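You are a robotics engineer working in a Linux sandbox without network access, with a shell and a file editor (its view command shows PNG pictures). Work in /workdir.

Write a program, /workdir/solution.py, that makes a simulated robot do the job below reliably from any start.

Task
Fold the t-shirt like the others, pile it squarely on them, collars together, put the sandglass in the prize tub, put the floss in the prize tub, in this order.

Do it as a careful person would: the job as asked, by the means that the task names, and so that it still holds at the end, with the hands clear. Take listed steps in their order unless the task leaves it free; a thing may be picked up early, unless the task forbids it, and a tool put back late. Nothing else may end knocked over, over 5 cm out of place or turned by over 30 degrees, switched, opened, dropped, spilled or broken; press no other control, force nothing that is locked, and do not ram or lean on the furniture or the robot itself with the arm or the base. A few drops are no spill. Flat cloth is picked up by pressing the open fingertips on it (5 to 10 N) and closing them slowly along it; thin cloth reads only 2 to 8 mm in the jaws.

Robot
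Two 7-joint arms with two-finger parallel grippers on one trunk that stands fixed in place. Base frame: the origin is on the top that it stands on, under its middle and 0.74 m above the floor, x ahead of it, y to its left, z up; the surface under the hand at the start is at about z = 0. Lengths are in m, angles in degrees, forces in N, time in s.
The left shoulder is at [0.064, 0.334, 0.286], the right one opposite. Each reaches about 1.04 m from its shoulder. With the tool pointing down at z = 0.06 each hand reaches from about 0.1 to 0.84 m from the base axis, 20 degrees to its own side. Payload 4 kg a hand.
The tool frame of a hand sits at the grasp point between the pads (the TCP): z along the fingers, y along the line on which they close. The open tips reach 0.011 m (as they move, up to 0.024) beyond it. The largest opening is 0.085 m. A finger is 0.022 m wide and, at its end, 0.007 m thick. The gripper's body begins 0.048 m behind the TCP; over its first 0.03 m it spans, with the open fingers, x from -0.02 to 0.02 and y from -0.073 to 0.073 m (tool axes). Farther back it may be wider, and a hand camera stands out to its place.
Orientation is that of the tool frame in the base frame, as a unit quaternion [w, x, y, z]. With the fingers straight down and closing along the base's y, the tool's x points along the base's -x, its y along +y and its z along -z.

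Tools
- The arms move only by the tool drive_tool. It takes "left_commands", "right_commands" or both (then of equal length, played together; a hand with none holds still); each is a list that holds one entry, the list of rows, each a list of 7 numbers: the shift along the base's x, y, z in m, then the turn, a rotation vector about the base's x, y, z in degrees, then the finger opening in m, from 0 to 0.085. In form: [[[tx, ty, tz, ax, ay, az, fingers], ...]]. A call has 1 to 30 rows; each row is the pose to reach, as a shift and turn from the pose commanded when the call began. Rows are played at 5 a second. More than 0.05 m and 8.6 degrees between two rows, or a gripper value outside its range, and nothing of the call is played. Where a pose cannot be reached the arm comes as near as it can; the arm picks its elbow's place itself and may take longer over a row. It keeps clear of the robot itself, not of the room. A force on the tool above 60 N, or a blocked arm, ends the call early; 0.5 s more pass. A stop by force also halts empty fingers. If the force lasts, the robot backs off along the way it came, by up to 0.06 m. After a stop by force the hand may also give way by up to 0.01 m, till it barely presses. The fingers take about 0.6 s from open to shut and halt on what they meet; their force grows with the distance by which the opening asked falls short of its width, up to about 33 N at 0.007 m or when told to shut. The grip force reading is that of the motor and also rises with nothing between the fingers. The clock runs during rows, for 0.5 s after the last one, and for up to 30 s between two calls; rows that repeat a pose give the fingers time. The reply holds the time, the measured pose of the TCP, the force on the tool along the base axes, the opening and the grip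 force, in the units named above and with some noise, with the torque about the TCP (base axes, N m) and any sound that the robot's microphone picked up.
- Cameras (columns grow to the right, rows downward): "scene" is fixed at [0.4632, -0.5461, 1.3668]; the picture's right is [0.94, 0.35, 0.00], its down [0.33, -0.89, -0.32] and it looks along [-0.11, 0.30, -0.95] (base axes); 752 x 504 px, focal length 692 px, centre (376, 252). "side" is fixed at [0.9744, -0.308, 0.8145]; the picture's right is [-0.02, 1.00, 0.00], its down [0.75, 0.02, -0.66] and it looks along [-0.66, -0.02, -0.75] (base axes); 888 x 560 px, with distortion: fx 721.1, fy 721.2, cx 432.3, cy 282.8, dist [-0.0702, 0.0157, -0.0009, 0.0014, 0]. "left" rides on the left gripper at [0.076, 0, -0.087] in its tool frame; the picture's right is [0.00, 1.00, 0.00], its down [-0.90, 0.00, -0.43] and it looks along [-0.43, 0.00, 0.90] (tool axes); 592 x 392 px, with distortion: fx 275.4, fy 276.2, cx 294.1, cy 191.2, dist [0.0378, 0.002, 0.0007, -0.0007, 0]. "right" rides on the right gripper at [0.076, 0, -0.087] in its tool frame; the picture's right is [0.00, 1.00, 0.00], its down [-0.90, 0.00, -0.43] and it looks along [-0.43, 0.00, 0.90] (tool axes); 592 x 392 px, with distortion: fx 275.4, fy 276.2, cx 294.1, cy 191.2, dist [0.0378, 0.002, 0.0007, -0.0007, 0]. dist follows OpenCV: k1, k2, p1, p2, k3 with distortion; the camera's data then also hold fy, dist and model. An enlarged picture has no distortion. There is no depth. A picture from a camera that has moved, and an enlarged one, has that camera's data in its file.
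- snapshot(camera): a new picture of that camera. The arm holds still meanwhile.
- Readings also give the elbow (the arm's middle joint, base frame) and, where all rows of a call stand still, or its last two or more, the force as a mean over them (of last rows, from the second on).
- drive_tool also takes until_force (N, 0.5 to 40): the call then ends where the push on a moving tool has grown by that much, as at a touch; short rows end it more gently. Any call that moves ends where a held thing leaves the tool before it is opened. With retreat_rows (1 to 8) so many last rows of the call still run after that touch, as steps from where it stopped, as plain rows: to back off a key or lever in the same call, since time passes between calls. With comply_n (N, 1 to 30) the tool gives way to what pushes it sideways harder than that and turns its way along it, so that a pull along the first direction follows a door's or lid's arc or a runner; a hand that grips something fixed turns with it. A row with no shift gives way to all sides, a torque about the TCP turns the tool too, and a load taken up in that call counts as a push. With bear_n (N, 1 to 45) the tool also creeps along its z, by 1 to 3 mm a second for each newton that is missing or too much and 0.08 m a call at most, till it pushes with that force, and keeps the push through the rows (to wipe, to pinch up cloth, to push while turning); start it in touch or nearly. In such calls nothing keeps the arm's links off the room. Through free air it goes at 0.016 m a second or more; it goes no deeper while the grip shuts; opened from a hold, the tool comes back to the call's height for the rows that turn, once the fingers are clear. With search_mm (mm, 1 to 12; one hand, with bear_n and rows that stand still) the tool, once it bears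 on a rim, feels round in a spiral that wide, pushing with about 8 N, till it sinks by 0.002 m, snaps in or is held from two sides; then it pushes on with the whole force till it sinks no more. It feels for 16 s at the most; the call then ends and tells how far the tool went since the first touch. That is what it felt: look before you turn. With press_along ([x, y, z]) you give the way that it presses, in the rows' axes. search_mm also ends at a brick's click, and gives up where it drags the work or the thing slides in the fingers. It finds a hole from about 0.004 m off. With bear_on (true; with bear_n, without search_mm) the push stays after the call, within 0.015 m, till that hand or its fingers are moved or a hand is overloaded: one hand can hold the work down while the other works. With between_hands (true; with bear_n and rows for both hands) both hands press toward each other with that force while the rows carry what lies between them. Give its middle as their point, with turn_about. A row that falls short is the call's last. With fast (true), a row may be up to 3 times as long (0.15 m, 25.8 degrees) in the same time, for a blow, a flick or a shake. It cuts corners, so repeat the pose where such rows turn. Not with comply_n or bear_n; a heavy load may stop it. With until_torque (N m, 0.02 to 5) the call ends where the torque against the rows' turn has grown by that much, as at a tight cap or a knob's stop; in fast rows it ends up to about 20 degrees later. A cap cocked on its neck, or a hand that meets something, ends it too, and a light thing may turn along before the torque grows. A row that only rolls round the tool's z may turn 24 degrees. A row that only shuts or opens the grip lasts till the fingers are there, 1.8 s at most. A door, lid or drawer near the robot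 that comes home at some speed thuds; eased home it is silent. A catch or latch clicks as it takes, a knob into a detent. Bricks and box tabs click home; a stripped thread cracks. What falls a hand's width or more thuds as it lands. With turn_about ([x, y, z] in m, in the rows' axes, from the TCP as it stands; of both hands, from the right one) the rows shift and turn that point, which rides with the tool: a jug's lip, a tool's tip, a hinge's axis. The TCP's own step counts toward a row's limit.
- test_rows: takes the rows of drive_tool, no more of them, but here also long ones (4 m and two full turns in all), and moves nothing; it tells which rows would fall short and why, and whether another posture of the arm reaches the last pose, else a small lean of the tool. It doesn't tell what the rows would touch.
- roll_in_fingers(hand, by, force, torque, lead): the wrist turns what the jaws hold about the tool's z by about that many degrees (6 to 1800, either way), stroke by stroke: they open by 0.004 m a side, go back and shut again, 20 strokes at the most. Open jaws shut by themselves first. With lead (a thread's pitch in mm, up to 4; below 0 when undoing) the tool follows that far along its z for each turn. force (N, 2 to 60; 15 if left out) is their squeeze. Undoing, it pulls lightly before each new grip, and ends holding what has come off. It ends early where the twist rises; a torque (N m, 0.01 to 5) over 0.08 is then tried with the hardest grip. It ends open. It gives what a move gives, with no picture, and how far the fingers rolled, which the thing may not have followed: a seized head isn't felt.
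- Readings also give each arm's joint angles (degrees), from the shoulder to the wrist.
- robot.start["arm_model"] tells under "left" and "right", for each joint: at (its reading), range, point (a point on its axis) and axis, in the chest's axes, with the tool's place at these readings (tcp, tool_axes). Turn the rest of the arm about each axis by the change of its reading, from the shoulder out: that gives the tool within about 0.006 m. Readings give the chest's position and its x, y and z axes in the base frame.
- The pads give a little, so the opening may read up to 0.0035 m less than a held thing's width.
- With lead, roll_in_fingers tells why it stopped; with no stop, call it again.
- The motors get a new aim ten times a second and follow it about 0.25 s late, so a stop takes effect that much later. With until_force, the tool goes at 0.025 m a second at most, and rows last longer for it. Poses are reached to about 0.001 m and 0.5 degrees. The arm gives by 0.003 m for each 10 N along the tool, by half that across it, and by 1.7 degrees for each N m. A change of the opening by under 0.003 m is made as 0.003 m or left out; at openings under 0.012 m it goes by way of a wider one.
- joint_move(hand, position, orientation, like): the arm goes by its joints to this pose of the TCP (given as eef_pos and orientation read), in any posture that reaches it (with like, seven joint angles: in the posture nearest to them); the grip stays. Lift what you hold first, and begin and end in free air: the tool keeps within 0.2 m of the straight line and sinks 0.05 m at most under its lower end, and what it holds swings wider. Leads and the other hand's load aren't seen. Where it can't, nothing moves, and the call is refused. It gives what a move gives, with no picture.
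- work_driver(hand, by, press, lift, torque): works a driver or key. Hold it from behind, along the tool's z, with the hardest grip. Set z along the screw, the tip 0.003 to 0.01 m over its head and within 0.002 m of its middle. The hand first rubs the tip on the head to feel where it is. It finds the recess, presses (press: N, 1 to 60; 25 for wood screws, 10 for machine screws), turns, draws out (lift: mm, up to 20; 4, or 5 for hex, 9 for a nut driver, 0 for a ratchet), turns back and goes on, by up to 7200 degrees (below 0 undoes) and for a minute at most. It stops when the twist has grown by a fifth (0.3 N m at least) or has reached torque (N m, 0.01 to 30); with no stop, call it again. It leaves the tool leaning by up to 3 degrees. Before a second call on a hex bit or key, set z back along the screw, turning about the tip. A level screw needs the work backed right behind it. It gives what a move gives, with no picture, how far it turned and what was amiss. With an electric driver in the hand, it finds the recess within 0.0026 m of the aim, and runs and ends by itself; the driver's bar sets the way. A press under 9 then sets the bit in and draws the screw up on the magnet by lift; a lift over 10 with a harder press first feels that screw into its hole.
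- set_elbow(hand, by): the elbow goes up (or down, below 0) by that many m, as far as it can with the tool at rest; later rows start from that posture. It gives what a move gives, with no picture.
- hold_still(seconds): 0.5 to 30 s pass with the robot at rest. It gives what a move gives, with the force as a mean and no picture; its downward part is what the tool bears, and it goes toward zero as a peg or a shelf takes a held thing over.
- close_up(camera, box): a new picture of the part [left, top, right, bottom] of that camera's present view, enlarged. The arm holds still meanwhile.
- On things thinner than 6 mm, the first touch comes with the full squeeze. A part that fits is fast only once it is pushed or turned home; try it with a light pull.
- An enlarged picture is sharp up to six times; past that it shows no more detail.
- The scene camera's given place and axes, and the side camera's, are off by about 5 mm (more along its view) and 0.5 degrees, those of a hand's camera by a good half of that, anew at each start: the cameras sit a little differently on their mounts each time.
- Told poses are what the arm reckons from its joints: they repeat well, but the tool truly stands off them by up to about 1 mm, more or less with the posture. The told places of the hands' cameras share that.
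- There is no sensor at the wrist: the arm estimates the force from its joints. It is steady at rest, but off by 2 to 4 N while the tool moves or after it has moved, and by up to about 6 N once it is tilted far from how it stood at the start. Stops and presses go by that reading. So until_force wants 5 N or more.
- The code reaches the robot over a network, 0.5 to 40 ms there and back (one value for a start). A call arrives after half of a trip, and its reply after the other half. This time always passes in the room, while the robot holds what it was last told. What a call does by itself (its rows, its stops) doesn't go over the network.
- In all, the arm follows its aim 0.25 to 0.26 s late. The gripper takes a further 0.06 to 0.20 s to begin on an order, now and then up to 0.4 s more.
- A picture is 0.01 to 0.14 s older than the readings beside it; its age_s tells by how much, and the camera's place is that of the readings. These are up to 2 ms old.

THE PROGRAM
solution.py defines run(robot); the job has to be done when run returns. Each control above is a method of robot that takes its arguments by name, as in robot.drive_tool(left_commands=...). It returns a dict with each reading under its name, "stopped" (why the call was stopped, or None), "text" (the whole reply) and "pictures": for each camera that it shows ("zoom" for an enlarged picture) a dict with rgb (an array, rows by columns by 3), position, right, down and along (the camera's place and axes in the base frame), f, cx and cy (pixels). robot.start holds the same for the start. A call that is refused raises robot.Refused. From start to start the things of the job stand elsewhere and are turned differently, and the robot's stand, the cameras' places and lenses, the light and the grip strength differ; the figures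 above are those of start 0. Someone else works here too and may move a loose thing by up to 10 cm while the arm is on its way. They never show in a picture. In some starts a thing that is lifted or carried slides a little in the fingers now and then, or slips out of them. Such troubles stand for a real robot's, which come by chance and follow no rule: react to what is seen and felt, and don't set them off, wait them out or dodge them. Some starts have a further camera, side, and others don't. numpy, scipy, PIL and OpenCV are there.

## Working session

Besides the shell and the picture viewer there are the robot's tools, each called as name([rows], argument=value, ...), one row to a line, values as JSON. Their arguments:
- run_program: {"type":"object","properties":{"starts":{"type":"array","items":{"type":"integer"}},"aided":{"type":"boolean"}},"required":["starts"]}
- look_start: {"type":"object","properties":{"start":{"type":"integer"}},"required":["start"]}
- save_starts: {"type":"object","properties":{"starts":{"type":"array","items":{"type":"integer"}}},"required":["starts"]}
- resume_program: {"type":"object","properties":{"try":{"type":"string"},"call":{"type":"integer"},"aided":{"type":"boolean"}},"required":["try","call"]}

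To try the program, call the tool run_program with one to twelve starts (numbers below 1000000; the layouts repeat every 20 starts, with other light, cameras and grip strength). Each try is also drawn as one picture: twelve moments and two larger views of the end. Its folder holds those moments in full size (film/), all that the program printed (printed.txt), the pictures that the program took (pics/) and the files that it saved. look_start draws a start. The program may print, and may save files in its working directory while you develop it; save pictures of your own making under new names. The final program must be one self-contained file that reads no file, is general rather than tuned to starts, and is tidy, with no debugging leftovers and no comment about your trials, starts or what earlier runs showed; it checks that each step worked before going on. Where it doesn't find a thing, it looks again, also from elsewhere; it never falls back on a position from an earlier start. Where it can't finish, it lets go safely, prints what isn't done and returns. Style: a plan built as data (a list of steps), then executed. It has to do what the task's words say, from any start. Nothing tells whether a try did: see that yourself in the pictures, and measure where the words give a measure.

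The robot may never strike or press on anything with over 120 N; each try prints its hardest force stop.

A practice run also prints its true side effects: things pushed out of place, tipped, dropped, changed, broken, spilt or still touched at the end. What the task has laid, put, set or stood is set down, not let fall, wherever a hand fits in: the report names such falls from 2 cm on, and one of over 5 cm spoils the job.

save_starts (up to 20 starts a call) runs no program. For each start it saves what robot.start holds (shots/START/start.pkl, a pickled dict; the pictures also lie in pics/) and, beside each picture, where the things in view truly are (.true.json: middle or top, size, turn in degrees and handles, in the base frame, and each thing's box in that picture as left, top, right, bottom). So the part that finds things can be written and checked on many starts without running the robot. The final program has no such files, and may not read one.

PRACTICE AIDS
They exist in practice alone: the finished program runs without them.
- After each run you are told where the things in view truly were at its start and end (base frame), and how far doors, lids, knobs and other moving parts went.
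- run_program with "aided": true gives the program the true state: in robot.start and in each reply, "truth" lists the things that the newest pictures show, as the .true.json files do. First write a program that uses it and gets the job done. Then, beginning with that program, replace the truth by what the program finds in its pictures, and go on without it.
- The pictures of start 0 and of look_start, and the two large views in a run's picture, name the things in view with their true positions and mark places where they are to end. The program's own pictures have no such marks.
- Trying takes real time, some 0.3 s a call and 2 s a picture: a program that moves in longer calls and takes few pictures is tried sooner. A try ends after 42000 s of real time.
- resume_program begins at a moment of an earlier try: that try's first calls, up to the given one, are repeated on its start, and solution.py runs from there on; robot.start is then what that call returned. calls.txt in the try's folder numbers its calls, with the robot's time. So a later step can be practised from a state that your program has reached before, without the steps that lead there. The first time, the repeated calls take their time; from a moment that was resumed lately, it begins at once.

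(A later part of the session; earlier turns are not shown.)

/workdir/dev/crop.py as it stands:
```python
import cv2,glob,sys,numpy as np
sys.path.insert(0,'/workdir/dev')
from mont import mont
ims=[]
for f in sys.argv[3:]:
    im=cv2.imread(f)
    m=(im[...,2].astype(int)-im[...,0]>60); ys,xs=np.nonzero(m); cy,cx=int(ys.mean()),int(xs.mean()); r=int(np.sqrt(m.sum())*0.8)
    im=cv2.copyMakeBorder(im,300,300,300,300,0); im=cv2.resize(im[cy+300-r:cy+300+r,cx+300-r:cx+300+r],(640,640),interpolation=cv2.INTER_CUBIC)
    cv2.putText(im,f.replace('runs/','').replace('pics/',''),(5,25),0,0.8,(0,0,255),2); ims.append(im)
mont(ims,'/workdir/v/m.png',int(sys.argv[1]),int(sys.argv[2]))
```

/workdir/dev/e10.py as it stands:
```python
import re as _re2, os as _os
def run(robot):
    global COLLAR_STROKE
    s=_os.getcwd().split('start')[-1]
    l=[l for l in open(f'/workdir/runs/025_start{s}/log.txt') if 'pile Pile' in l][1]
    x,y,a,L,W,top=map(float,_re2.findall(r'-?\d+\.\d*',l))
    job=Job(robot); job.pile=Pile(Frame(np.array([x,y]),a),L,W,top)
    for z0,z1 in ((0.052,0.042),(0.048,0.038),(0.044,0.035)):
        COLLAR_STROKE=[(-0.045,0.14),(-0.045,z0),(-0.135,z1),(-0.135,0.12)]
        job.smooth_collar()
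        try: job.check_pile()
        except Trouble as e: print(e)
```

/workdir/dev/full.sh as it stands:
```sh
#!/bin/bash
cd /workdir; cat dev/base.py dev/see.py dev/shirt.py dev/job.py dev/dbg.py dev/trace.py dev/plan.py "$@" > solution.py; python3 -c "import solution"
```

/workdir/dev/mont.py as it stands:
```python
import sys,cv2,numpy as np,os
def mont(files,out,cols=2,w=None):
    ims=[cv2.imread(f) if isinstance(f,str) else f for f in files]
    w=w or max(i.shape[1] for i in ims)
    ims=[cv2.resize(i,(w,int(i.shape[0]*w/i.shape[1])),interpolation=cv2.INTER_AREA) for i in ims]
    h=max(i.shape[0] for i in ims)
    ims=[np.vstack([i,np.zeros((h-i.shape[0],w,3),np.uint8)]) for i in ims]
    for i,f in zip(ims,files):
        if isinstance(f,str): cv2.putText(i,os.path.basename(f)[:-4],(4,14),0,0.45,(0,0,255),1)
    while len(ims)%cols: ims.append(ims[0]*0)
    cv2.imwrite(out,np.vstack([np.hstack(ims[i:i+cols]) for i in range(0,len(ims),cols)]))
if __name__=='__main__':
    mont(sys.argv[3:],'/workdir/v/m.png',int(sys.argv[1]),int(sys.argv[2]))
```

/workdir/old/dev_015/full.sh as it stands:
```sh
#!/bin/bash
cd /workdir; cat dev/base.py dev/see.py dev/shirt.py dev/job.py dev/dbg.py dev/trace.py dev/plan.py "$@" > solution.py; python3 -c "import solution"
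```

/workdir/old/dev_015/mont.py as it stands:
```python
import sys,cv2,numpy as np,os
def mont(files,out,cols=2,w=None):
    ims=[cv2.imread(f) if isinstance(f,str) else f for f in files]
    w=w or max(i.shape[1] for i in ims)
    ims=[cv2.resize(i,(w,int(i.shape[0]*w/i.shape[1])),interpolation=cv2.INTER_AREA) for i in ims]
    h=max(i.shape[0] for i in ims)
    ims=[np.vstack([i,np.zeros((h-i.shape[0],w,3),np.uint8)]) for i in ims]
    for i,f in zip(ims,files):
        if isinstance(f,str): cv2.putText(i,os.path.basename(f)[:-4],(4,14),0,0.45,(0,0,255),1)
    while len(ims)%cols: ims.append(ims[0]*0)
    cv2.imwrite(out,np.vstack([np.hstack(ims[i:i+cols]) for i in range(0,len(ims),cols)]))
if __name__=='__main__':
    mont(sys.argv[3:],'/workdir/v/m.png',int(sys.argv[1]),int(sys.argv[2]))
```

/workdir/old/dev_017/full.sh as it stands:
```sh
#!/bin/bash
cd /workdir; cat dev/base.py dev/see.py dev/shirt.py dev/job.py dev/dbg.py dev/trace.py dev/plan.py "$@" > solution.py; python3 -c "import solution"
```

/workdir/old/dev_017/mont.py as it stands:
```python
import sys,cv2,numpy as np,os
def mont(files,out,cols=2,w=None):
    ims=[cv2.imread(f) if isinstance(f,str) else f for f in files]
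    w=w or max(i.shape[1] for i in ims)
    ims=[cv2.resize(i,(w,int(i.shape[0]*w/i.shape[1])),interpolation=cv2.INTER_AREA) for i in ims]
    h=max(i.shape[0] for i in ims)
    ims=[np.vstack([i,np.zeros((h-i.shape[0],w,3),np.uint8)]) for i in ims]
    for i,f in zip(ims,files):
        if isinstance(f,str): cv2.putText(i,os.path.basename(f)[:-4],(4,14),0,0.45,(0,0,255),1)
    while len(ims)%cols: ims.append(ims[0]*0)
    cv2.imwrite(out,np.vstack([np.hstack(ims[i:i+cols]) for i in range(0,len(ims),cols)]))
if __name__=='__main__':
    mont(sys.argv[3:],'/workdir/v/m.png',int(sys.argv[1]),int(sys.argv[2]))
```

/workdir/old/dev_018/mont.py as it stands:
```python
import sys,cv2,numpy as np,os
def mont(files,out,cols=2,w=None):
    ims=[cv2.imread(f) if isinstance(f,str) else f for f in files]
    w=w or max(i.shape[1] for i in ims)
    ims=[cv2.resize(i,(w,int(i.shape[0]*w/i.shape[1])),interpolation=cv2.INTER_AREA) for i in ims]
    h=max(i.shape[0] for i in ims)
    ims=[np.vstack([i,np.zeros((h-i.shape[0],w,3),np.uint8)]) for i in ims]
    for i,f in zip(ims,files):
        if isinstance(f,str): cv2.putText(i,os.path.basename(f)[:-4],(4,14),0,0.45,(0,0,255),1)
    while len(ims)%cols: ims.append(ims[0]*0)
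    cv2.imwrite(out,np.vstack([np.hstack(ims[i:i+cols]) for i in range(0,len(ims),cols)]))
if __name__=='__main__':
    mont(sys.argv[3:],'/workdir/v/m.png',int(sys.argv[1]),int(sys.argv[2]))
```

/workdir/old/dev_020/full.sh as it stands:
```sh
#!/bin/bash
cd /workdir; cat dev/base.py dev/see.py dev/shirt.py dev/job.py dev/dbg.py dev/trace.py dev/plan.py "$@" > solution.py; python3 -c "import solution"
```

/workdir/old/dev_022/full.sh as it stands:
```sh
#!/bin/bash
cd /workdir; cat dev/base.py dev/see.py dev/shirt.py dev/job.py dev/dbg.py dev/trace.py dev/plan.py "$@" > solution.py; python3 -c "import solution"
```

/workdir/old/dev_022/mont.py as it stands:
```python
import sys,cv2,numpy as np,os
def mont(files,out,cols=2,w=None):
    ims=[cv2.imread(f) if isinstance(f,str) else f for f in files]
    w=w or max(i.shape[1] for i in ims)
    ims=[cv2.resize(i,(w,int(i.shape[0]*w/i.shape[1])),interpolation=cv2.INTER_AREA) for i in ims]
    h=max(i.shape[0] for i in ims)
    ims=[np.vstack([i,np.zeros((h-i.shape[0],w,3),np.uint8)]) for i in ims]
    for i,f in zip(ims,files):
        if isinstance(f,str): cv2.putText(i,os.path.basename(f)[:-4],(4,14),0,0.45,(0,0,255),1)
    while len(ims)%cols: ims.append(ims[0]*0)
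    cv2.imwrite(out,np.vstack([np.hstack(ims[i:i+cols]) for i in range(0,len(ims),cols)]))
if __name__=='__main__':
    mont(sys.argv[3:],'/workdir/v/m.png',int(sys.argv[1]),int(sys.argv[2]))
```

View /workdir/v/m.png

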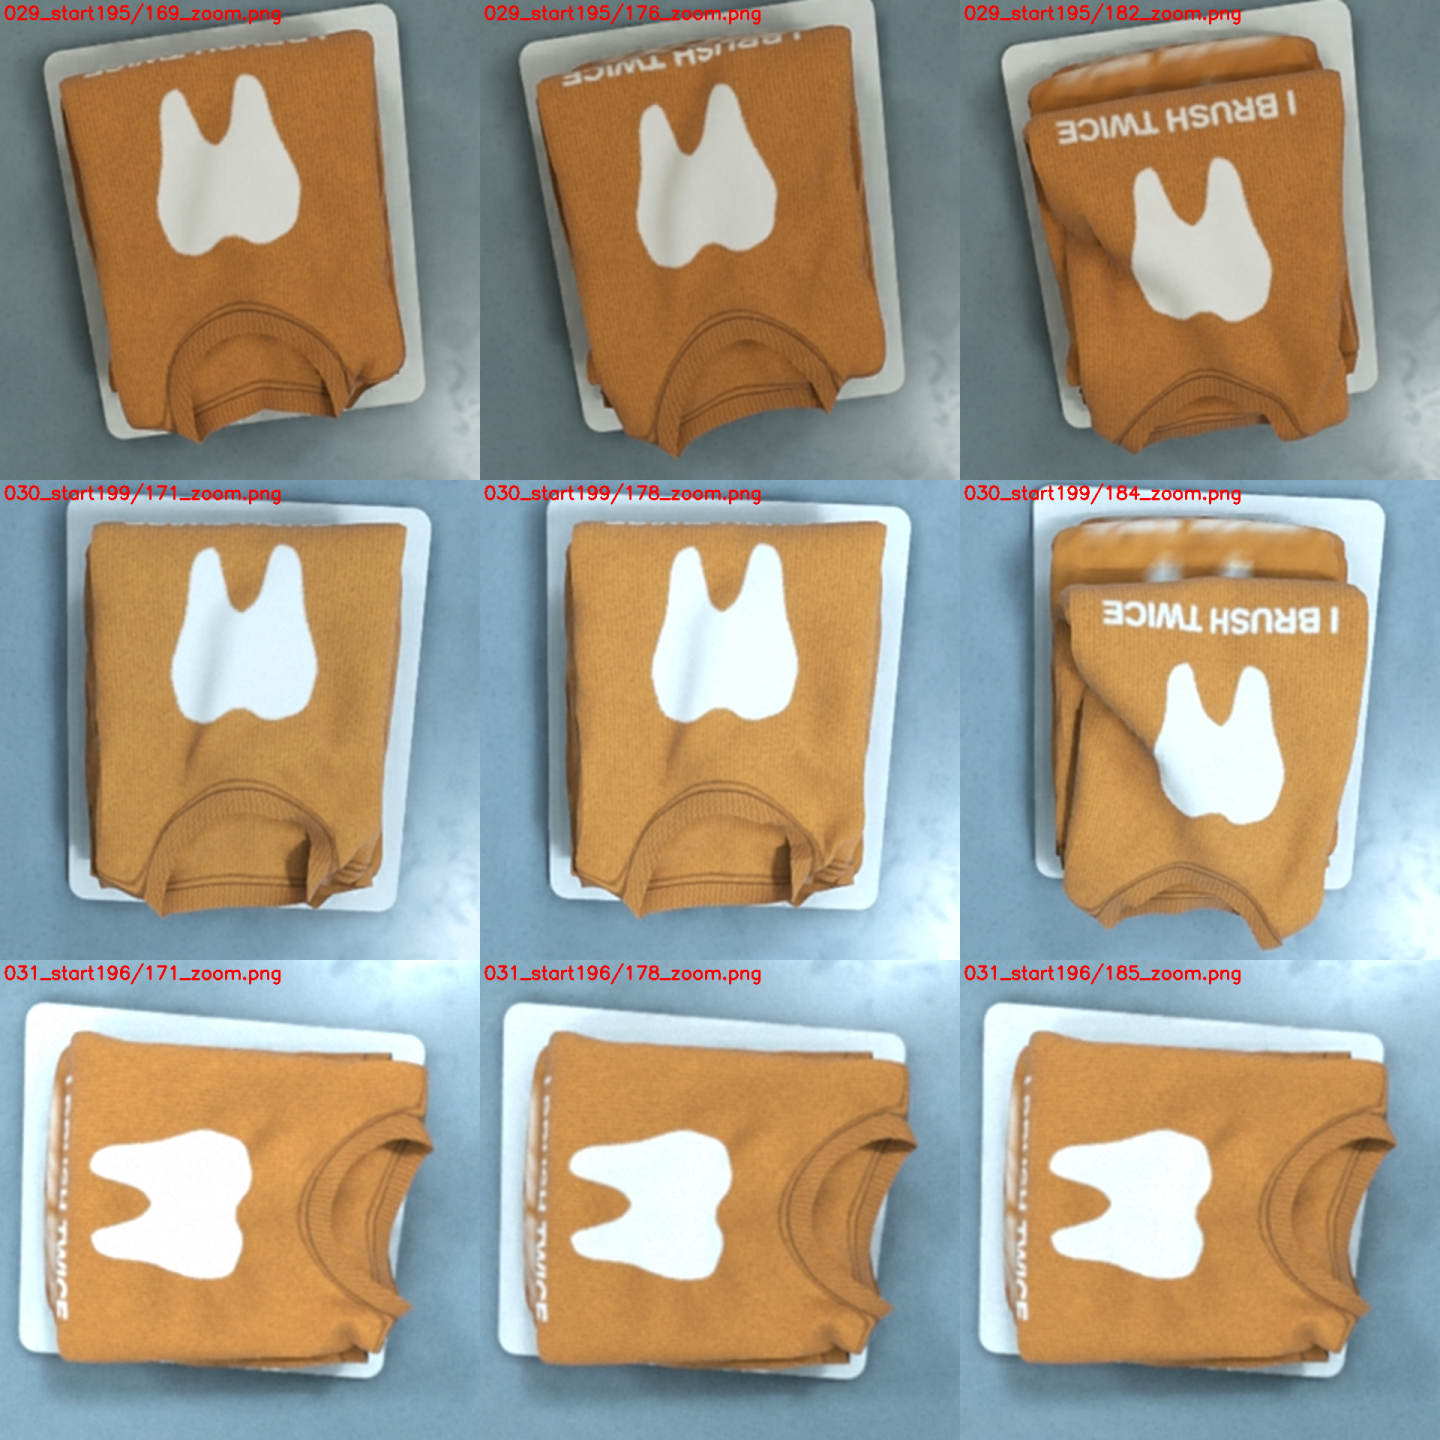

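```bash
cd /workdir && sed -i 's/((0.052,0.042),(0.048,0.038),(0.044,0.035))/((0.056,0.048),(0.054,0.045),(0.052,0.042))/' dev/e10.py && dev/full.sh dev/e10.py
```

```text
(no output)
```

resume_program(try="025_start195", call=135)

```text
start 195: the program ran to its end; ended at 238 s after 18 calls; force stops 0; side effects: none; picture: runs/032_start195/film.png
truly, at the start (base frame, m): orange t-shirt middle [0.473, -0.011, 0.032], its own corners (two of the hem, then the upper outer ends) [[0.394, -0.015, 0.001], [0.466, -0.007, 0.001], [0.522, -0.109, 0.001], [0.418, 0.066, 0.001]], the middle of its top edge [0.557, -0.033, 0.005], 20% lying open; sandglass middle [0.574, -0.329, 0.041], turned 83.0 degrees; prize tub top [0.448, -0.286, 0.006], turned 86.0 degrees; floss middle [0.582, -0.267, 0.027], turned 83.0 degrees; prize tub middle [0.448, -0.286, 0.019], turned 86.0 degrees; white gift tray middle [0.578, -0.295, 0.006], turned 83.0 degrees
truly, at the end (base frame, m): orange t-shirt middle [0.539, 0.422, 0.066], its own corners (two of the hem, then the upper outer ends) [[0.449, 0.379, 0.063], [0.429, 0.45, 0.064], [0.537, 0.441, 0.058], [0.537, 0.361, 0.061]], the middle of its top edge [0.432, 0.408, 0.053], 25% lying open; sandglass middle [0.429, -0.311, 0.041], turned 88.0 degrees; prize tub top [0.448, -0.286, 0.006], turned 86.0 degrees; floss middle [0.582, -0.267, 0.027], turned 83.0 degrees; prize tub middle [0.448, -0.286, 0.019], turned 86.0 degrees; white gift tray middle [0.578, -0.295, 0.006], turned 83.0 degrees; folded orange t-shirt middle [0.528, 0.422, 0.041], turned 100.0 degrees; folded orange t-shirt middle [0.529, 0.412, 0.02], turned 97.0 degrees; white pile board middle [0.538, 0.42, 0.005], turned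 98.0 degrees; locker six door middle [0.244, 0.778, 0.367], turned to 0.0 degrees (shut 0.0, open 88.0)
truly, parts that move: locker six door turns from 0 (shut) to 88 (open) degrees: 0 at the start, 0 to 0 on the way, 0 at the end
```

resume_program(try="025_start199", call=136)

```text
start 199: the program ran to its end; ended at 239 s after 19 calls; force stops 0; side effects: none; picture: runs/033_start199/film.png
truly, at the start (base frame, m): orange t-shirt middle [0.47, 0.017, 0.035], its own corners (two of the hem, then the upper outer ends) [[0.463, -0.027, 0.001], [0.443, 0.023, 0.002], [0.461, 0.133, 0.001], [0.528, -0.023, 0.001]], the middle of its top edge [0.471, 0.047, 0.056], 18% lying open; sandglass middle [0.656, -0.346, 0.041], turned -140.0 degrees; prize tub top [0.456, -0.236, 0.006], turned 88.0 degrees; floss middle [0.609, -0.386, 0.027], turned -140.0 degrees; white gift tray middle [0.63, -0.368, 0.006], turned -140.0 degrees; prize tub middle [0.456, -0.236, 0.019], turned 88.0 degrees
truly, at the end (base frame, m): orange t-shirt middle [0.585, 0.421, 0.066], its own corners (two of the hem, then the upper outer ends) [[0.494, 0.411, 0.059], [0.485, 0.462, 0.055], [0.579, 0.466, 0.061], [0.575, 0.393, 0.066]], the middle of its top edge [0.469, 0.425, 0.063], 25% lying open; sandglass middle [0.437, -0.206, 0.041], turned -94.0 degrees; prize tub top [0.456, -0.236, 0.006], turned 88.0 degrees; floss middle [0.609, -0.386, 0.027], turned -140.0 degrees; prize tub middle [0.456, -0.236, 0.019], turned 88.0 degrees; white gift tray middle [0.63, -0.368, 0.006], turned -140.0 degrees; folded orange t-shirt middle [0.572, 0.426, 0.041], turned 90.0 degrees; folded orange t-shirt middle [0.573, 0.424, 0.02], turned 87.0 degrees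; white pile board middle [0.581, 0.422, 0.005], turned 87.0 degrees
```

resume_program(try="025_start196", call=136)

```text
start 196: the program ran to its end; ended at 269 s after 18 calls; force stops 0; side effects: none; picture: runs/034_start196/film.png
truly, at the start (base frame, m): orange t-shirt middle [0.423, -0.011, 0.032], its own corners (two of the hem, then the upper outer ends) [[0.344, -0.015, 0.001], [0.416, -0.007, 0.001], [0.472, -0.109, 0.001], [0.368, 0.066, 0.001]], the middle of its top edge [0.507, -0.033, 0.005], 20% lying open; sandglass middle [0.585, -0.325, 0.041], turned -98.0 degrees; prize tub top [0.405, -0.319, 0.006], turned 55.0 degrees; floss middle [0.575, -0.386, 0.027], turned -98.0 degrees; prize tub middle [0.405, -0.319, 0.019], turned 55.0 degrees; white gift tray middle [0.58, -0.358, 0.006], turned -98.0 degrees
truly, at the end (base frame, m): orange t-shirt middle [0.418, 0.384, 0.066], its own corners (two of the hem, then the upper outer ends) [[0.328, 0.355, 0.062], [0.339, 0.414, 0.067], [0.406, 0.416, 0.059], [0.404, 0.333, 0.06]], the middle of its top edge [0.315, 0.395, 0.054], 25% lying open; sandglass middle [0.375, -0.327, 0.041], turned -119.0 degrees; prize tub top [0.405, -0.319, 0.006], turned 55.0 degrees; floss middle [0.575, -0.386, 0.027], turned -98.0 degrees; prize tub middle [0.405, -0.319, 0.019], turned 55.0 degrees; white gift tray middle [0.58, -0.358, 0.006], turned -98.0 degrees; folded orange t-shirt middle [0.413, 0.384, 0.041], turned 87.0 degrees; folded orange t-shirt middle [0.414, 0.384, 0.02], turned 84.0 degrees; locker six door middle [0.194, 0.778, 0.367], turned to 0.0 degrees (shut 0.0, open 88.0); white pile board middle [0.422, 0.379, 0.005], turned 85.0 degrees
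truly, parts that move: locker six door turns from 0 (shut) to 88 (open) degrees: 0 at the start, 0 to 0 on the way, 0 at the end
```

```bash
cd /workdir && D=$(ls -d runs/* | tail -3); python3 dev/crop.py 3 420 $(for d in $D; do ls $d/pics/*zoom.png; done); for d in $D; do grep -h "neat\|SHORT\|elbow" $d/log.txt; done
```

```text
  neat a -0.118 0.102 b -0.090 0.092 edges -0.088 0.088 tooth 0.0057 0.034 0.002
  neat a -0.118 0.102 b -0.090 0.092 edges -0.088 0.088 tooth 0.0057 0.034 0.002
  neat a -0.119 0.102 b -0.090 0.092 edges -0.088 0.088 tooth 0.0057 0.034 0.002
  neat a -0.115 0.103 b -0.091 0.087 edges -0.088 0.086 tooth 0.0058 0.039 -0.004
  neat a -0.118 0.103 b -0.091 0.087 edges -0.088 0.086 tooth 0.0057 0.039 -0.004
  elbow left [-30.9, 34.3, -31.7, 87.9, 19.2, 63.6, -4.1] 233.0 -> [-20.6, 31.2, -14.4, 88.5, 8.4, 61.4, 5.0] 234.4
  neat a -0.118 0.103 b -0.091 0.087 edges -0.088 0.086 tooth 0.0058 0.039 -0.004
  neat a -0.122 0.101 b -0.092 0.098 edges -0.087 0.097 tooth 0.0058 0.022 -0.000
  neat a -0.123 0.101 b -0.092 0.098 edges -0.087 0.097 tooth 0.0058 0.022 -0.000
  neat a -0.123 0.101 b -0.092 0.098 edges -0.087 0.097 tooth 0.0058 0.022 0.000
```

View /workdir/v/m.png

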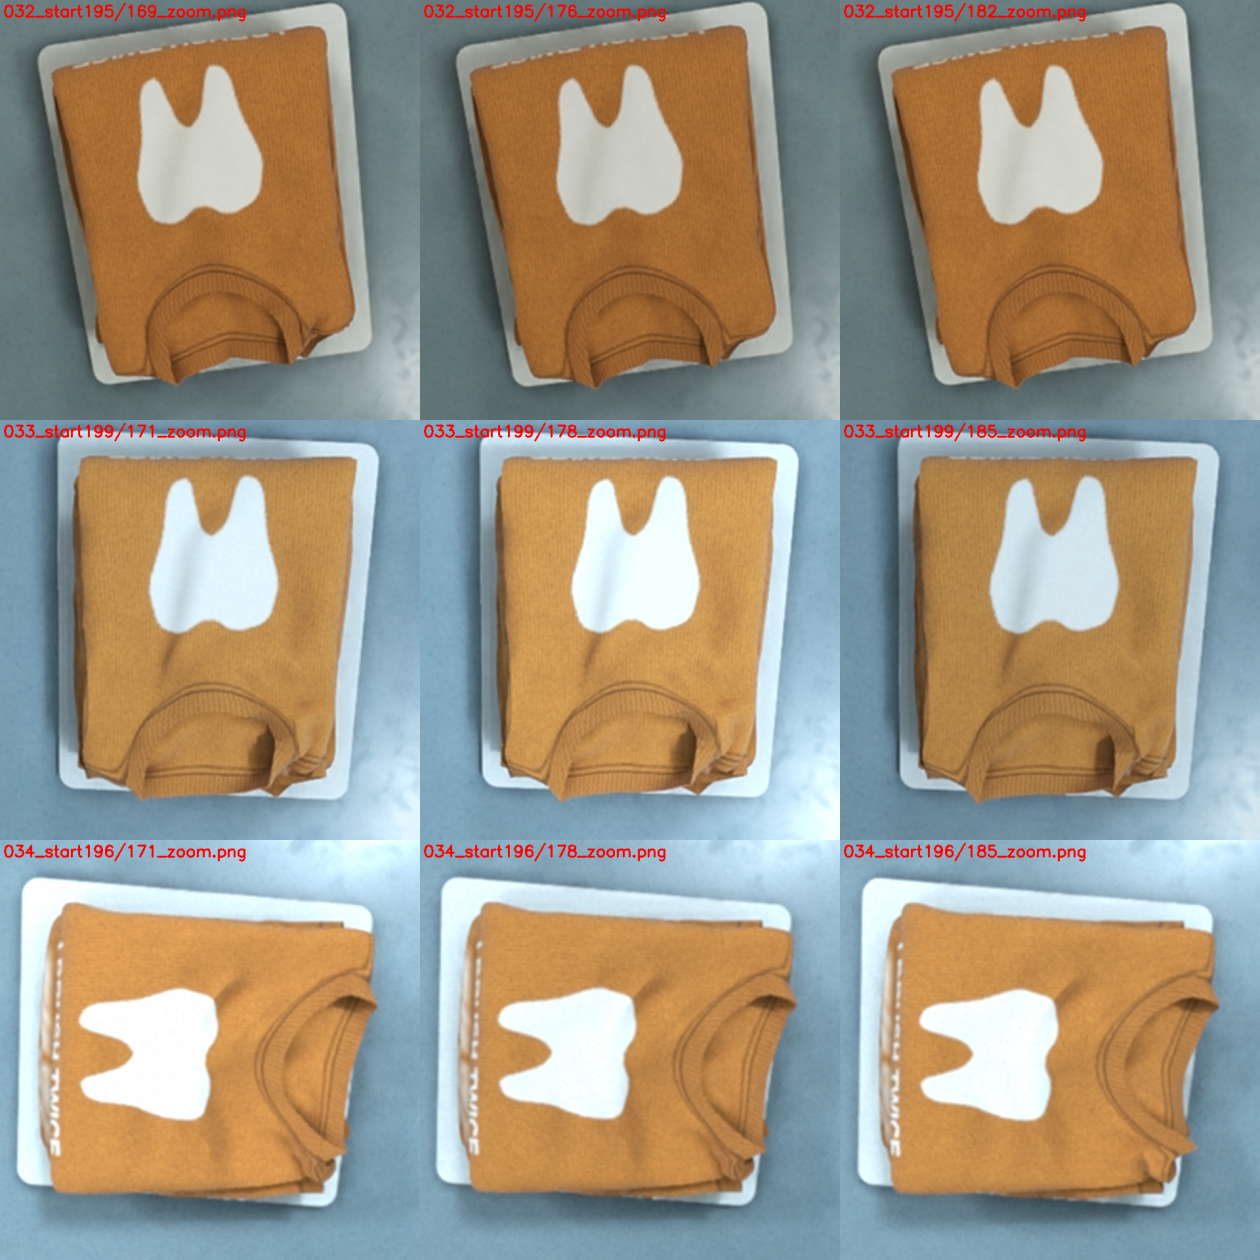

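```bash
cd /workdir && sed -n 1,30p dev/job.py && cat dev/full.sh && cat dev/exp.py && wc -l dev/base.py dev/see.py dev/shirt.py dev/job.py dev/plan.py
```

```text
# ---------------------------------------------------------------- handling cloth

HOVER = 0.16            # the height at which empty hands come over their work
HANG = 0.16             # how far from its fold a folded shirt is pinched
THIN, THICK = 0.0012, 0.0048        # the least jaw opening on one layer of cloth, and on a whole folded shirt
SWEEP = 0.035           # how far the fingers smooth an edge that they have laid down
COLLAR_STROKE = [(-0.05, 0.14), (-0.05, 0.04), (-0.135, 0.032), (-0.135, 0.12)]     # along the pile, and over its top
CAMERAS_APART = {"left": 270.0, "right": 90.0}      # yaws that let the hands work side by side
SIGNS = {"tub": (green, 0.002), "sandglass": (purple, 0.00012), "floss": (blue, 0.00012)}    # colour, least area
PLACES = np.array(list(itertools.product(np.arange(0.14, 0.72, 0.015), np.arange(-0.39, 0.4, 0.015))))


@dataclass
class Prize:
    """A small thing: how high it stands, and where it goes in the tub, from the tub's middle."""
    height: float
    spot: tuple
    neighbour: str


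PRIZES = {"sandglass": Prize(0.07, (0.026, 0.017), "floss"), "floss": Prize(0.042, (0.02, 0.008), "sandglass")}
FLOOR, RIM = 0.006, 0.037       # the heights of the tub's and the tray's floors, and of the tub's rim


@dataclass
class Sling:
    """Cloth in one or two hands: a frame between them, and each hand's offset and yaw in that frame."""
    frame: Frame
    offset: dict
#!/bin/bash
cd /workdir; cat dev/base.py dev/see.py dev/shirt.py dev/job.py dev/dbg.py dev/trace.py dev/plan.py "$@" > solution.py; python3 -c "import solution"
CAP=600
  328 dev/base.py
  131 dev/see.py
  258 dev/shirt.py
  652 dev/job.py
   42 dev/plan.py
 1411 total
```

```bash
cd /workdir && sed -i 's/^COLLAR_STROKE = .*/COLLAR_STROKE = [(-0.045, 0.14), (-0.045, 0.055), (-0.135, 0.046), (-0.135, 0.12)]   # along the pile, over its top/' dev/job.py && cat dev/base.py dev/see.py
```

```text
"""Spreads and folds a crumpled t-shirt, piles it, and puts the sandglass and the floss in the prize tub."""
import contextlib
import itertools
import math
from dataclasses import dataclass, replace

import cv2
import numpy as np
from scipy import ndimage, optimize
from scipy.spatial.transform import Rotation

HANDS = ("left", "right")
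SIDE = {"left": 1, "right": -1}
OTHER = {"left": "right", "right": "left"}
SHOULDER = {"left": np.array([0.06, 0.33, 0.286]), "right": np.array([0.06, -0.33, 0.286])}
UPPER_ARM, FOREARM, WRIST_TO_TCP = 0.421, 0.314, 0.31
CAMERA_ON_TOOL = np.array([0.076, 0.0, -0.087])
OPEN = 0.085
GIVE = 0.0006           # how far a pressing hand stands off its aim, for each newton
TIP = 0.024             # how far the shut fingertips stand beyond the TCP
UP = np.array([0.0, 0.0, 1.0])


class Trouble(Exception):
    """A step did not go as planned and may be tried again."""


class Spoiled(Trouble):
    """The shirt has to be spread anew."""


# ---------------------------------------------------------------- geometry

def norm(v):
    return np.linalg.norm(v, axis=-1)


def unit(v):
    v = np.asarray(v, float)
    return v / np.maximum(norm(v), 1e-9)[..., None]


def heading(v):
    return math.degrees(math.atan2(v[1], v[0]))


def toward(angle):
    return np.stack([np.cos(np.radians(angle)), np.sin(np.radians(angle))], -1)


def leftward(v):
    return np.stack([-v[..., 1], v[..., 0]], -1)


def wrap(angle, period=360.0):
    return (angle + period / 2) % period - period / 2


def at(xy, z):
    xy = np.asarray(xy, float)
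    return np.concatenate([xy[..., :2], np.broadcast_to(z, xy.shape[:-1])[..., None]], -1)


def outline_points(corners, spacing):
    corners = np.asarray(corners, float)
    return np.vstack([np.linspace(p, q, max(1, round(norm(q - p) / spacing)), endpoint=False)
                      for p, q in zip(corners, np.roll(corners, -1, 0))])


def inner_points(corners, spacing):
    corners = np.float32(corners)
    grid = itertools.product(*(np.arange(low, high, spacing) for low, high in zip(corners.min(0), corners.max(0))))
    return np.array([p for p in grid if cv2.pointPolygonTest(corners, (float(p[0]), float(p[1])), False) > 0])


def rectangle(x0, x1, y0, y1):
    return np.array([(x0, y0), (x1, y0), (x1, y1), (x0, y1)])


def mirrored(half):
    half = np.asarray(half, float)
    return np.vstack([half, half[::-1] * (1, -1)])


@dataclass
class Frame:
    """A place and a heading on the table."""
    origin: np.ndarray
    angle: float

    def world(self, local):
        u, local = toward(self.angle), np.asarray(local, float)
        return self.origin + local[..., :1] * u + local[..., 1:2] * leftward(u)

    def local(self, world):
        u, d = toward(self.angle), np.asarray(world, float)[..., :2] - self.origin
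        return np.stack([d @ u, d @ leftward(u)], -1)

    def ahead(self, distance):
        return Frame(self.world((distance, 0.0)), self.angle)


TABLE = Frame(np.zeros(2), 0.0)


# ---------------------------------------------------------------- reach
# A pose is [x, y, z, yaw, lean_x, lean_y, opening]: fingers down, turned by yaw (never wrapped, so that it
# follows the wrist's roll), then the tips swung toward the lean vector by its length in degrees.

def aim(pos=None, yaw=None, lean=None, grip=None):
    """A pose in which whatever is left out stays as it is."""
    pose = np.full(7, np.nan)
    for part, value in ((slice(0, 3), pos), (3, yaw), (slice(4, 6), lean), (6, grip)):
        if value is not None:
            pose[part] = value
    return pose


def swing(lean):
    return Rotation.from_rotvec([lean[1], -lean[0], 0.0], degrees=True)


def tool_rotation(pose):
    return swing(pose[4:6]) * Rotation.from_euler("yz", [180, pose[3]], degrees=True)


def outward(hand, pos):
    return heading(np.asarray(pos[:2]) - SHOULDER[hand][:2])


def skeleton(hand, tcp, lean):
    """Elbow, wrist and tool direction of an arm with its elbow up."""
    tilt = np.radians(norm(lean))
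    tool = at(unit(lean) * np.sin(tilt)[..., None], -np.cos(tilt))
    wrist = tcp - WRIST_TO_TCP * tool
    span = np.clip(norm(wrist - SHOULDER[hand]), 0.15, UPPER_ARM + FOREARM - 1e-3)[..., None]
    along = unit(wrist - SHOULDER[hand])
    foot = (UPPER_ARM ** 2 - FOREARM ** 2 + span ** 2) / (2 * span)
    rise = unit(UP - along * along[..., 2:]) * np.sqrt(np.maximum(UPPER_ARM ** 2 - foot ** 2, 0))
    return SHOULDER[hand] + along * foot + rise, wrist, tool


def strain(hand, tcp, lean=(0.0, 0.0)):
    """By about how many metres a pose lies outside the arm's easy reach."""
    elbow, wrist, tool = skeleton(hand, np.asarray(tcp, float), np.asarray(lean, float))
    span = norm(wrist - SHOULDER[hand])
    bend = np.degrees(np.arccos(np.clip((unit(wrist - elbow) * tool).sum(-1), -1, 1)))
    elbow_out = ((elbow - SHOULDER[hand])[..., :2] * unit((wrist - SHOULDER[hand])[..., :2])).sum(-1)
    return (np.maximum(0.256 - span, 0) + np.maximum(span - 0.70, 0) + 0.003 * np.maximum(bend - 108, 0)
            + 0.7 * np.maximum(0.04 - elbow_out, 0))


def least_lean(hand, tcp, direction=None, wish=(0.0, 0.0), most=70):
    """The lean nearest to the wish, varied along one direction, that brings one or more places into easy reach."""
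    places, change = np.reshape(tcp, (-1, 1, 3)), np.arange(-most, most + 1.0)
    direction = outward(hand, places[0, 0]) if direction is None else direction
    leans = np.asarray(wish) + change[:, None] * toward(direction)
    return leans[np.argmin(strain(hand, places, leans).max(0) + 2e-4 * np.abs(change))]


def within_wrist(hand, pos, yaw):
    return float(np.clip(yaw, outward(hand, pos) + 15, outward(hand, pos) + 345))


def easy(hand, tcp, yaw, grip=None, lean=0.0):
    """A pose at this place, as near to the yaw and the outward lean as the arm easily allows."""
    wish = lean * toward(outward(hand, tcp))
    return aim(tcp, within_wrist(hand, tcp, yaw), least_lean(hand, tcp, wish=wish), grip)


def on_tips(pose):
    """The pose shifted so that the fingertips come under the place where the TCP was."""
    return pose - np.r_[TIP * np.sin(np.radians(pose[4:6])), np.zeros(5)]


def arm_gap(left_tcp, right_tcp):
    """The least distance between the middle lines of the two arms, with the fingers down."""
    chains = []
    for hand, tcp in zip(HANDS, (left_tcp, right_tcp)):
        elbow, wrist, _ = skeleton(hand, tcp, np.zeros(2))
        joints = [SHOULDER[hand] + 0 * tcp, elbow, wrist, tcp]
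        chains.append(np.stack([p + (q - p) * k for p, q in zip(joints, joints[1:]) for k in (0, 0.33, 0.67)], -2))
    return norm(chains[0][..., :, None, :] - chains[1][..., None, :, :]).min((-1, -2))


def effort(frame, stations):
    """How awkward some (weight, height, {hand: point in the frame}) stations are for the arms."""
    total = 0.0
    for weight, z, points in stations:
        tcp = {hand: at(frame.world(point), z) for hand, point in points.items()}
        for hand, place in tcp.items():
            out = unit((place - SHOULDER[hand])[..., :2])
            leans = (-10, 10, 30) if z > 0.2 else (0,)
            total = total + weight * np.min([strain(hand, place, lean * out) for lean in leans], 0)
        if len(tcp) == 2:
            wanted = np.minimum(0.17, norm(tcp["left"] - tcp["right"]) - 0.005)
            total = total + np.maximum(wanted - arm_gap(tcp["left"], tcp["right"]), 0)
    return total


def best_yaw(hand, yaw, stations, period=180.0):
    """The equivalent yaw that keeps the wrist farthest from its stop at all (place, added turn) stations."""
    options = yaw % period + period * np.arange(-2, 2 + 720 // period)
    off = [np.abs(options + turn - outward(hand, pos) - 180) for pos, turn in stations]
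    return float(options[np.argmin(np.max(off, 0))])


# ---------------------------------------------------------------- motion

class Arms:
    """Plays absolute poses through drive_tool and keeps track of what was commanded."""

    def __init__(self, robot):
        self.robot, self.last, self.pose = robot, robot.start, {}
        self.laden = dict.fromkeys(HANDS, False)
        for hand in HANDS:
            opening = self.opening(hand)
            self.pose[hand] = aim(grip=min(OPEN, opening) if opening > 0.015 else 0.0)
            self.sync(hand, anew=True)

    def opening(self, hand):
        return self.last[hand + "_opening"]

    def position(self, hand):
        return np.array(self.last[hand + "_eef_pos"], float)

    def sync(self, hand, anew=False):
        w, x, y, z = self.last[hand + "_orientation"]
        rotation, pose = Rotation.from_quat([x, y, z, w]), self.pose[hand]
        tool = rotation.apply(UP)
        pose[:3] = self.position(hand)
        pose[4:6] = unit(tool[:2]) * math.degrees(math.acos(np.clip(-tool[2], -1, 1)))
        if anew:
            pose[3] = outward(hand, pose) + 180 - SIDE[hand] * self.last[hand + "_joint angles"][6]
        pose[3] += wrap(heading((swing(pose[4:6]).inv() * rotation).apply([-1, 0, 0])) - pose[3])

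    def rows(self, hand, track):
        start = self.pose[hand]
        back = tool_rotation(start).inv()
        return [[np.r_[p[:3] - start[:3], (tool_rotation(p) * back).as_rotvec(degrees=True), p[6]].tolist()
                 for p in track]]

    def tracks(self, legs, fast):
        now = {h: self.pose[h].copy() for h in HANDS if any(h in leg for leg in legs)}
        tracks = {h: [] for h in now}
        longest, widest = (0.12, 20.0) if fast else (0.045, 7.0)
        for leg in legs:
            goal = {h: np.where(np.isnan(leg.get(h, aim())), now[h], leg.get(h, aim())) for h in now}
            count = max(leg.get("rows", 1), *(
                math.ceil(max(norm((goal[h] - now[h])[:3]) / min(longest, leg.get("step", longest)),
                              norm((goal[h] - now[h])[3:6]) / widest)) for h in now))
            for h in now:
                track = np.linspace(now[h], goal[h], count + 1)[1:]
                track[:, 6] = goal[h][6]
                tracks[h].extend(track)
            now = goal
        return tracks

    def commands(self, tracks):
        return {hand + "_commands": self.rows(hand, track) for hand, track in tracks.items()}

    def move(self, *legs, fast=False, **options):
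        """Plays legs of the form {hand: pose, "rows": least rows, "step": longest row}; tells if it got there."""
        tracks = self.tracks(legs, fast)
        if fast:
            options["fast"] = True
        for first in range(0, len(next(iter(tracks.values()))), 30):
            part = {hand: track[first:first + 30] for hand, track in tracks.items()}
            self.last = self.robot.drive_tool(**self.commands(part), **options)
            short = any(norm(self.position(hand) - track[-1][:3]) > 0.012 for hand, track in part.items())
            for hand, track in part.items():
                self.pose[hand] = track[-1].copy()
                if short or self.last["stopped"] or "bear_n" in options:
                    self.sync(hand)
                    self.pose[hand][2] -= GIVE * options.get("bear_n", 0)
            if short or self.last["stopped"]:
                return False
        return True

    def verdict(self, *legs):
        """What the robot says of a path, without moving."""
        tracks = self.tracks(legs, fast=True)
        count = len(next(iter(tracks.values())))
        picks = np.linspace(0, count - 1, min(count, 30)).round().astype(int)
        try:
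            return self.robot.test_rows(**self.commands({hand: np.array(t)[picks] for hand, t in tracks.items()}))["text"]
        except self.robot.Refused:
            return "it would fall short"

    def reaches(self, *legs):
        return "fall short" not in self.verdict(*legs)

    def go_straight(self, goals):
        """Takes the hands straight to their poses unless the robot would meet itself on the way."""
        return "would meet" not in self.verdict(goals) and self.move(goals, {hand: aim() for hand in goals}, fast=True)

    def repose(self, hand, pose):
        """Takes an empty hand to a pose by its joints, into the plain elbow-up posture."""
        x, y, z, w = tool_rotation(pose).as_quat()
        out = outward(hand, pose)
        like = [-SIDE[hand] * out, 20, 0, 80, 0, 80, SIDE[hand] * (180 + out - pose[3])]
        try:
            self.last = self.robot.joint_move(hand=hand, position=pose[:3].tolist(), orientation=[w, x, y, z], like=like)
        except self.robot.Refused:
            return
        self.sync(hand, anew=True)

    def raise_elbow(self, hand):
        pose = self.pose[hand]
        droop = skeleton(hand, pose[:3], pose[4:6])[0][2] - self.last[hand + "_elbow"][2]
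        if droop > 0.015:
            with contextlib.suppress(self.robot.Refused):
                self.last = self.robot.set_elbow(hand=hand, by=float(droop))

    def travel(self, goals):
        """Takes the hands through free air to full poses, mending an awkward posture on the way."""
        arrived = self.go_straight(goals)
        for hand, pose in goals.items():
            self.raise_elbow(hand)
            joints = self.last[hand + "_joint angles"]
            if abs(joints[2]) > 70 or joints[1] < -15 or norm(self.position(hand) - pose[:3]) > 0.012:
                self.repose(hand, pose)
                arrived = False
        arrived = arrived or self.go_straight(goals)
        for hand in goals:
            self.pose[hand][:3] = self.position(hand)
        return arrived



# ---------------------------------------------------------------- top views
# A top view is the table seen from straight above: rows run along x, columns along y.

RES = 0.001
MAP_CORNER, MAP_SHAPE = np.array([0.0, -0.75]), (850, 1500)
CLEAR_BOX = [106, 0, 482, 234]      # the part of a hand camera's picture that open fingers leave free
NEAR_BOX = [106, 40, 482, 340]      # the part that shows what lies under the fingers


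def to_cell(xy):
    return (np.asarray(xy)[..., :2] - MAP_CORNER) / RES


def to_table(cell):
    return np.asarray(cell) * RES + MAP_CORNER


def sample(image, xy, order=0):
    return ndimage.map_coordinates(image, np.moveaxis(to_cell(xy), -1, 0), order=order, mode="nearest")


def painted(polygon):
    mask = np.zeros(MAP_SHAPE, np.uint8)
    cv2.fillPoly(mask, [np.round(to_cell(polygon)[:, ::-1]).astype(np.int32)], 1)
    return mask > 0


def distance_to(mask):
    return cv2.distanceTransform((~mask).astype(np.uint8), cv2.DIST_L2, 5) * RES


def points_of(mask):
    return to_table(np.argwhere(mask))


def area_of(mask):
    return np.count_nonzero(mask) * RES ** 2


def contour_of(mask):
    contours = cv2.findContours(mask.astype(np.uint8), cv2.RETR_EXTERNAL, cv2.CHAIN_APPROX_NONE)[0]
    return to_table(max(contours, key=cv2.contourArea)[:, 0, ::-1])


def blobs(mask, least_area):
    """The connected parts of a mask, largest first."""
    count, labels, stats, _ = cv2.connectedComponentsWithStats(mask.astype(np.uint8))
    order = sorted(range(1, count), key=lambda k: -stats[k, cv2.CC_STAT_AREA])
    return [labels == k for k in order if stats[k, cv2.CC_STAT_AREA] * RES ** 2 >= least_area]


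def enclosing_box(points):
    """The least rectangle round some points: its frame, x along the long side, and its two sides."""
    (x, y), (a, b), angle = cv2.minAreaRect(np.asarray(points, np.float32) * 1000)
    return Frame(np.array([x, y]) / 1000, angle if a >= b else angle + 90), max(a, b) / 1000, min(a, b) / 1000


def top_view(pictures, z=0.0):
    """Maps enlarged pictures onto the level z; gives colours and where they are known. Earlier pictures win."""
    rgb, seen = np.zeros(MAP_SHAPE + (3,), np.uint8), np.zeros(MAP_SHAPE, bool)
    for p in pictures:
        lens = np.array([[p["f"], 0, p["cx"]], [0, p["f"], p["cy"]], [0, 0, 1]])
        plane = np.column_stack([[0, RES, 0], [RES, 0, 0], at(MAP_CORNER, z) - p["position"]])
        warp = lens @ np.array([p["right"], p["down"], p["along"]]) @ plane
        layer, inside = (cv2.warpPerspective(image, warp, MAP_SHAPE[::-1], flags=cv2.INTER_LINEAR | cv2.WARP_INVERSE_MAP)
                         for image in (p["rgb"], np.full(p["rgb"].shape[:2], 255, np.uint8)))
        new = (inside == 255) & ~seen
        rgb[new], seen = layer[new], seen | new
    return rgb, seen


def filled(mask):
    return painted(contour_of(mask))


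def grown(mask, margin):
    return distance_to(mask) <= margin


def hues(rgb):
    """The logarithms of red over green and of blue over green."""
    r, g, b = cv2.split(np.log(cv2.GaussianBlur(rgb, (0, 0), 1.0).astype(np.float32) + 4))
    return r - g, b - g


def table_colour(rgb):
    """The colour of the commonest hue in a picture."""
    red, blue_ = hues(rgb)
    counts, reds, blues = np.histogram2d(red.ravel(), blue_.ravel(), 40, [[-0.6, 0.2], [-0.3, 0.5]])
    i, j = np.unravel_index(np.argmax(ndimage.gaussian_filter(counts, 1.0)), counts.shape)
    return np.median(rgb[np.hypot(red - reds[i] - 0.01, blue_ - blues[j] - 0.01) < 0.07], 0)


# These tests take pictures that are balanced so that the table looks grey.

def orange(rgb):
    red, blue_ = hues(rgb)
    return (red > 0.26) & (red - blue_ > 0.6)


def green(rgb):
    red, blue_ = hues(rgb)
    return (red < -0.1) & (blue_ < -0.14)


def purple(rgb):
    red, blue_ = hues(rgb)
    return (red > 0.1) & (blue_ > 0.1)


def blue(rgb):
    red, blue_ = hues(rgb)
    return (red < -0.14) & (blue_ > 0.16)


def far_edge(rgb, seen):
    """Where the grey of the table ends, along x."""
    middle = seen & painted(rectangle(0.4, 0.85, -0.4, 0.4))
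    red, blue_ = hues(rgb)
    grey = middle & (np.abs(red - blue_) < 0.13)
    rows = np.flatnonzero(grey.sum(1) > 0.45 * np.maximum(middle.sum(1), 100))
    return rows.max() * RES + MAP_CORNER[0] if len(rows) else 0.6


def print_on(mask, cloth):
    """The white print: the largest hole in a patch of cloth."""
    holes = blobs(mask & ~cloth, 0.0008)
    return holes[0] if holes else np.zeros(MAP_SHAPE, bool)
```

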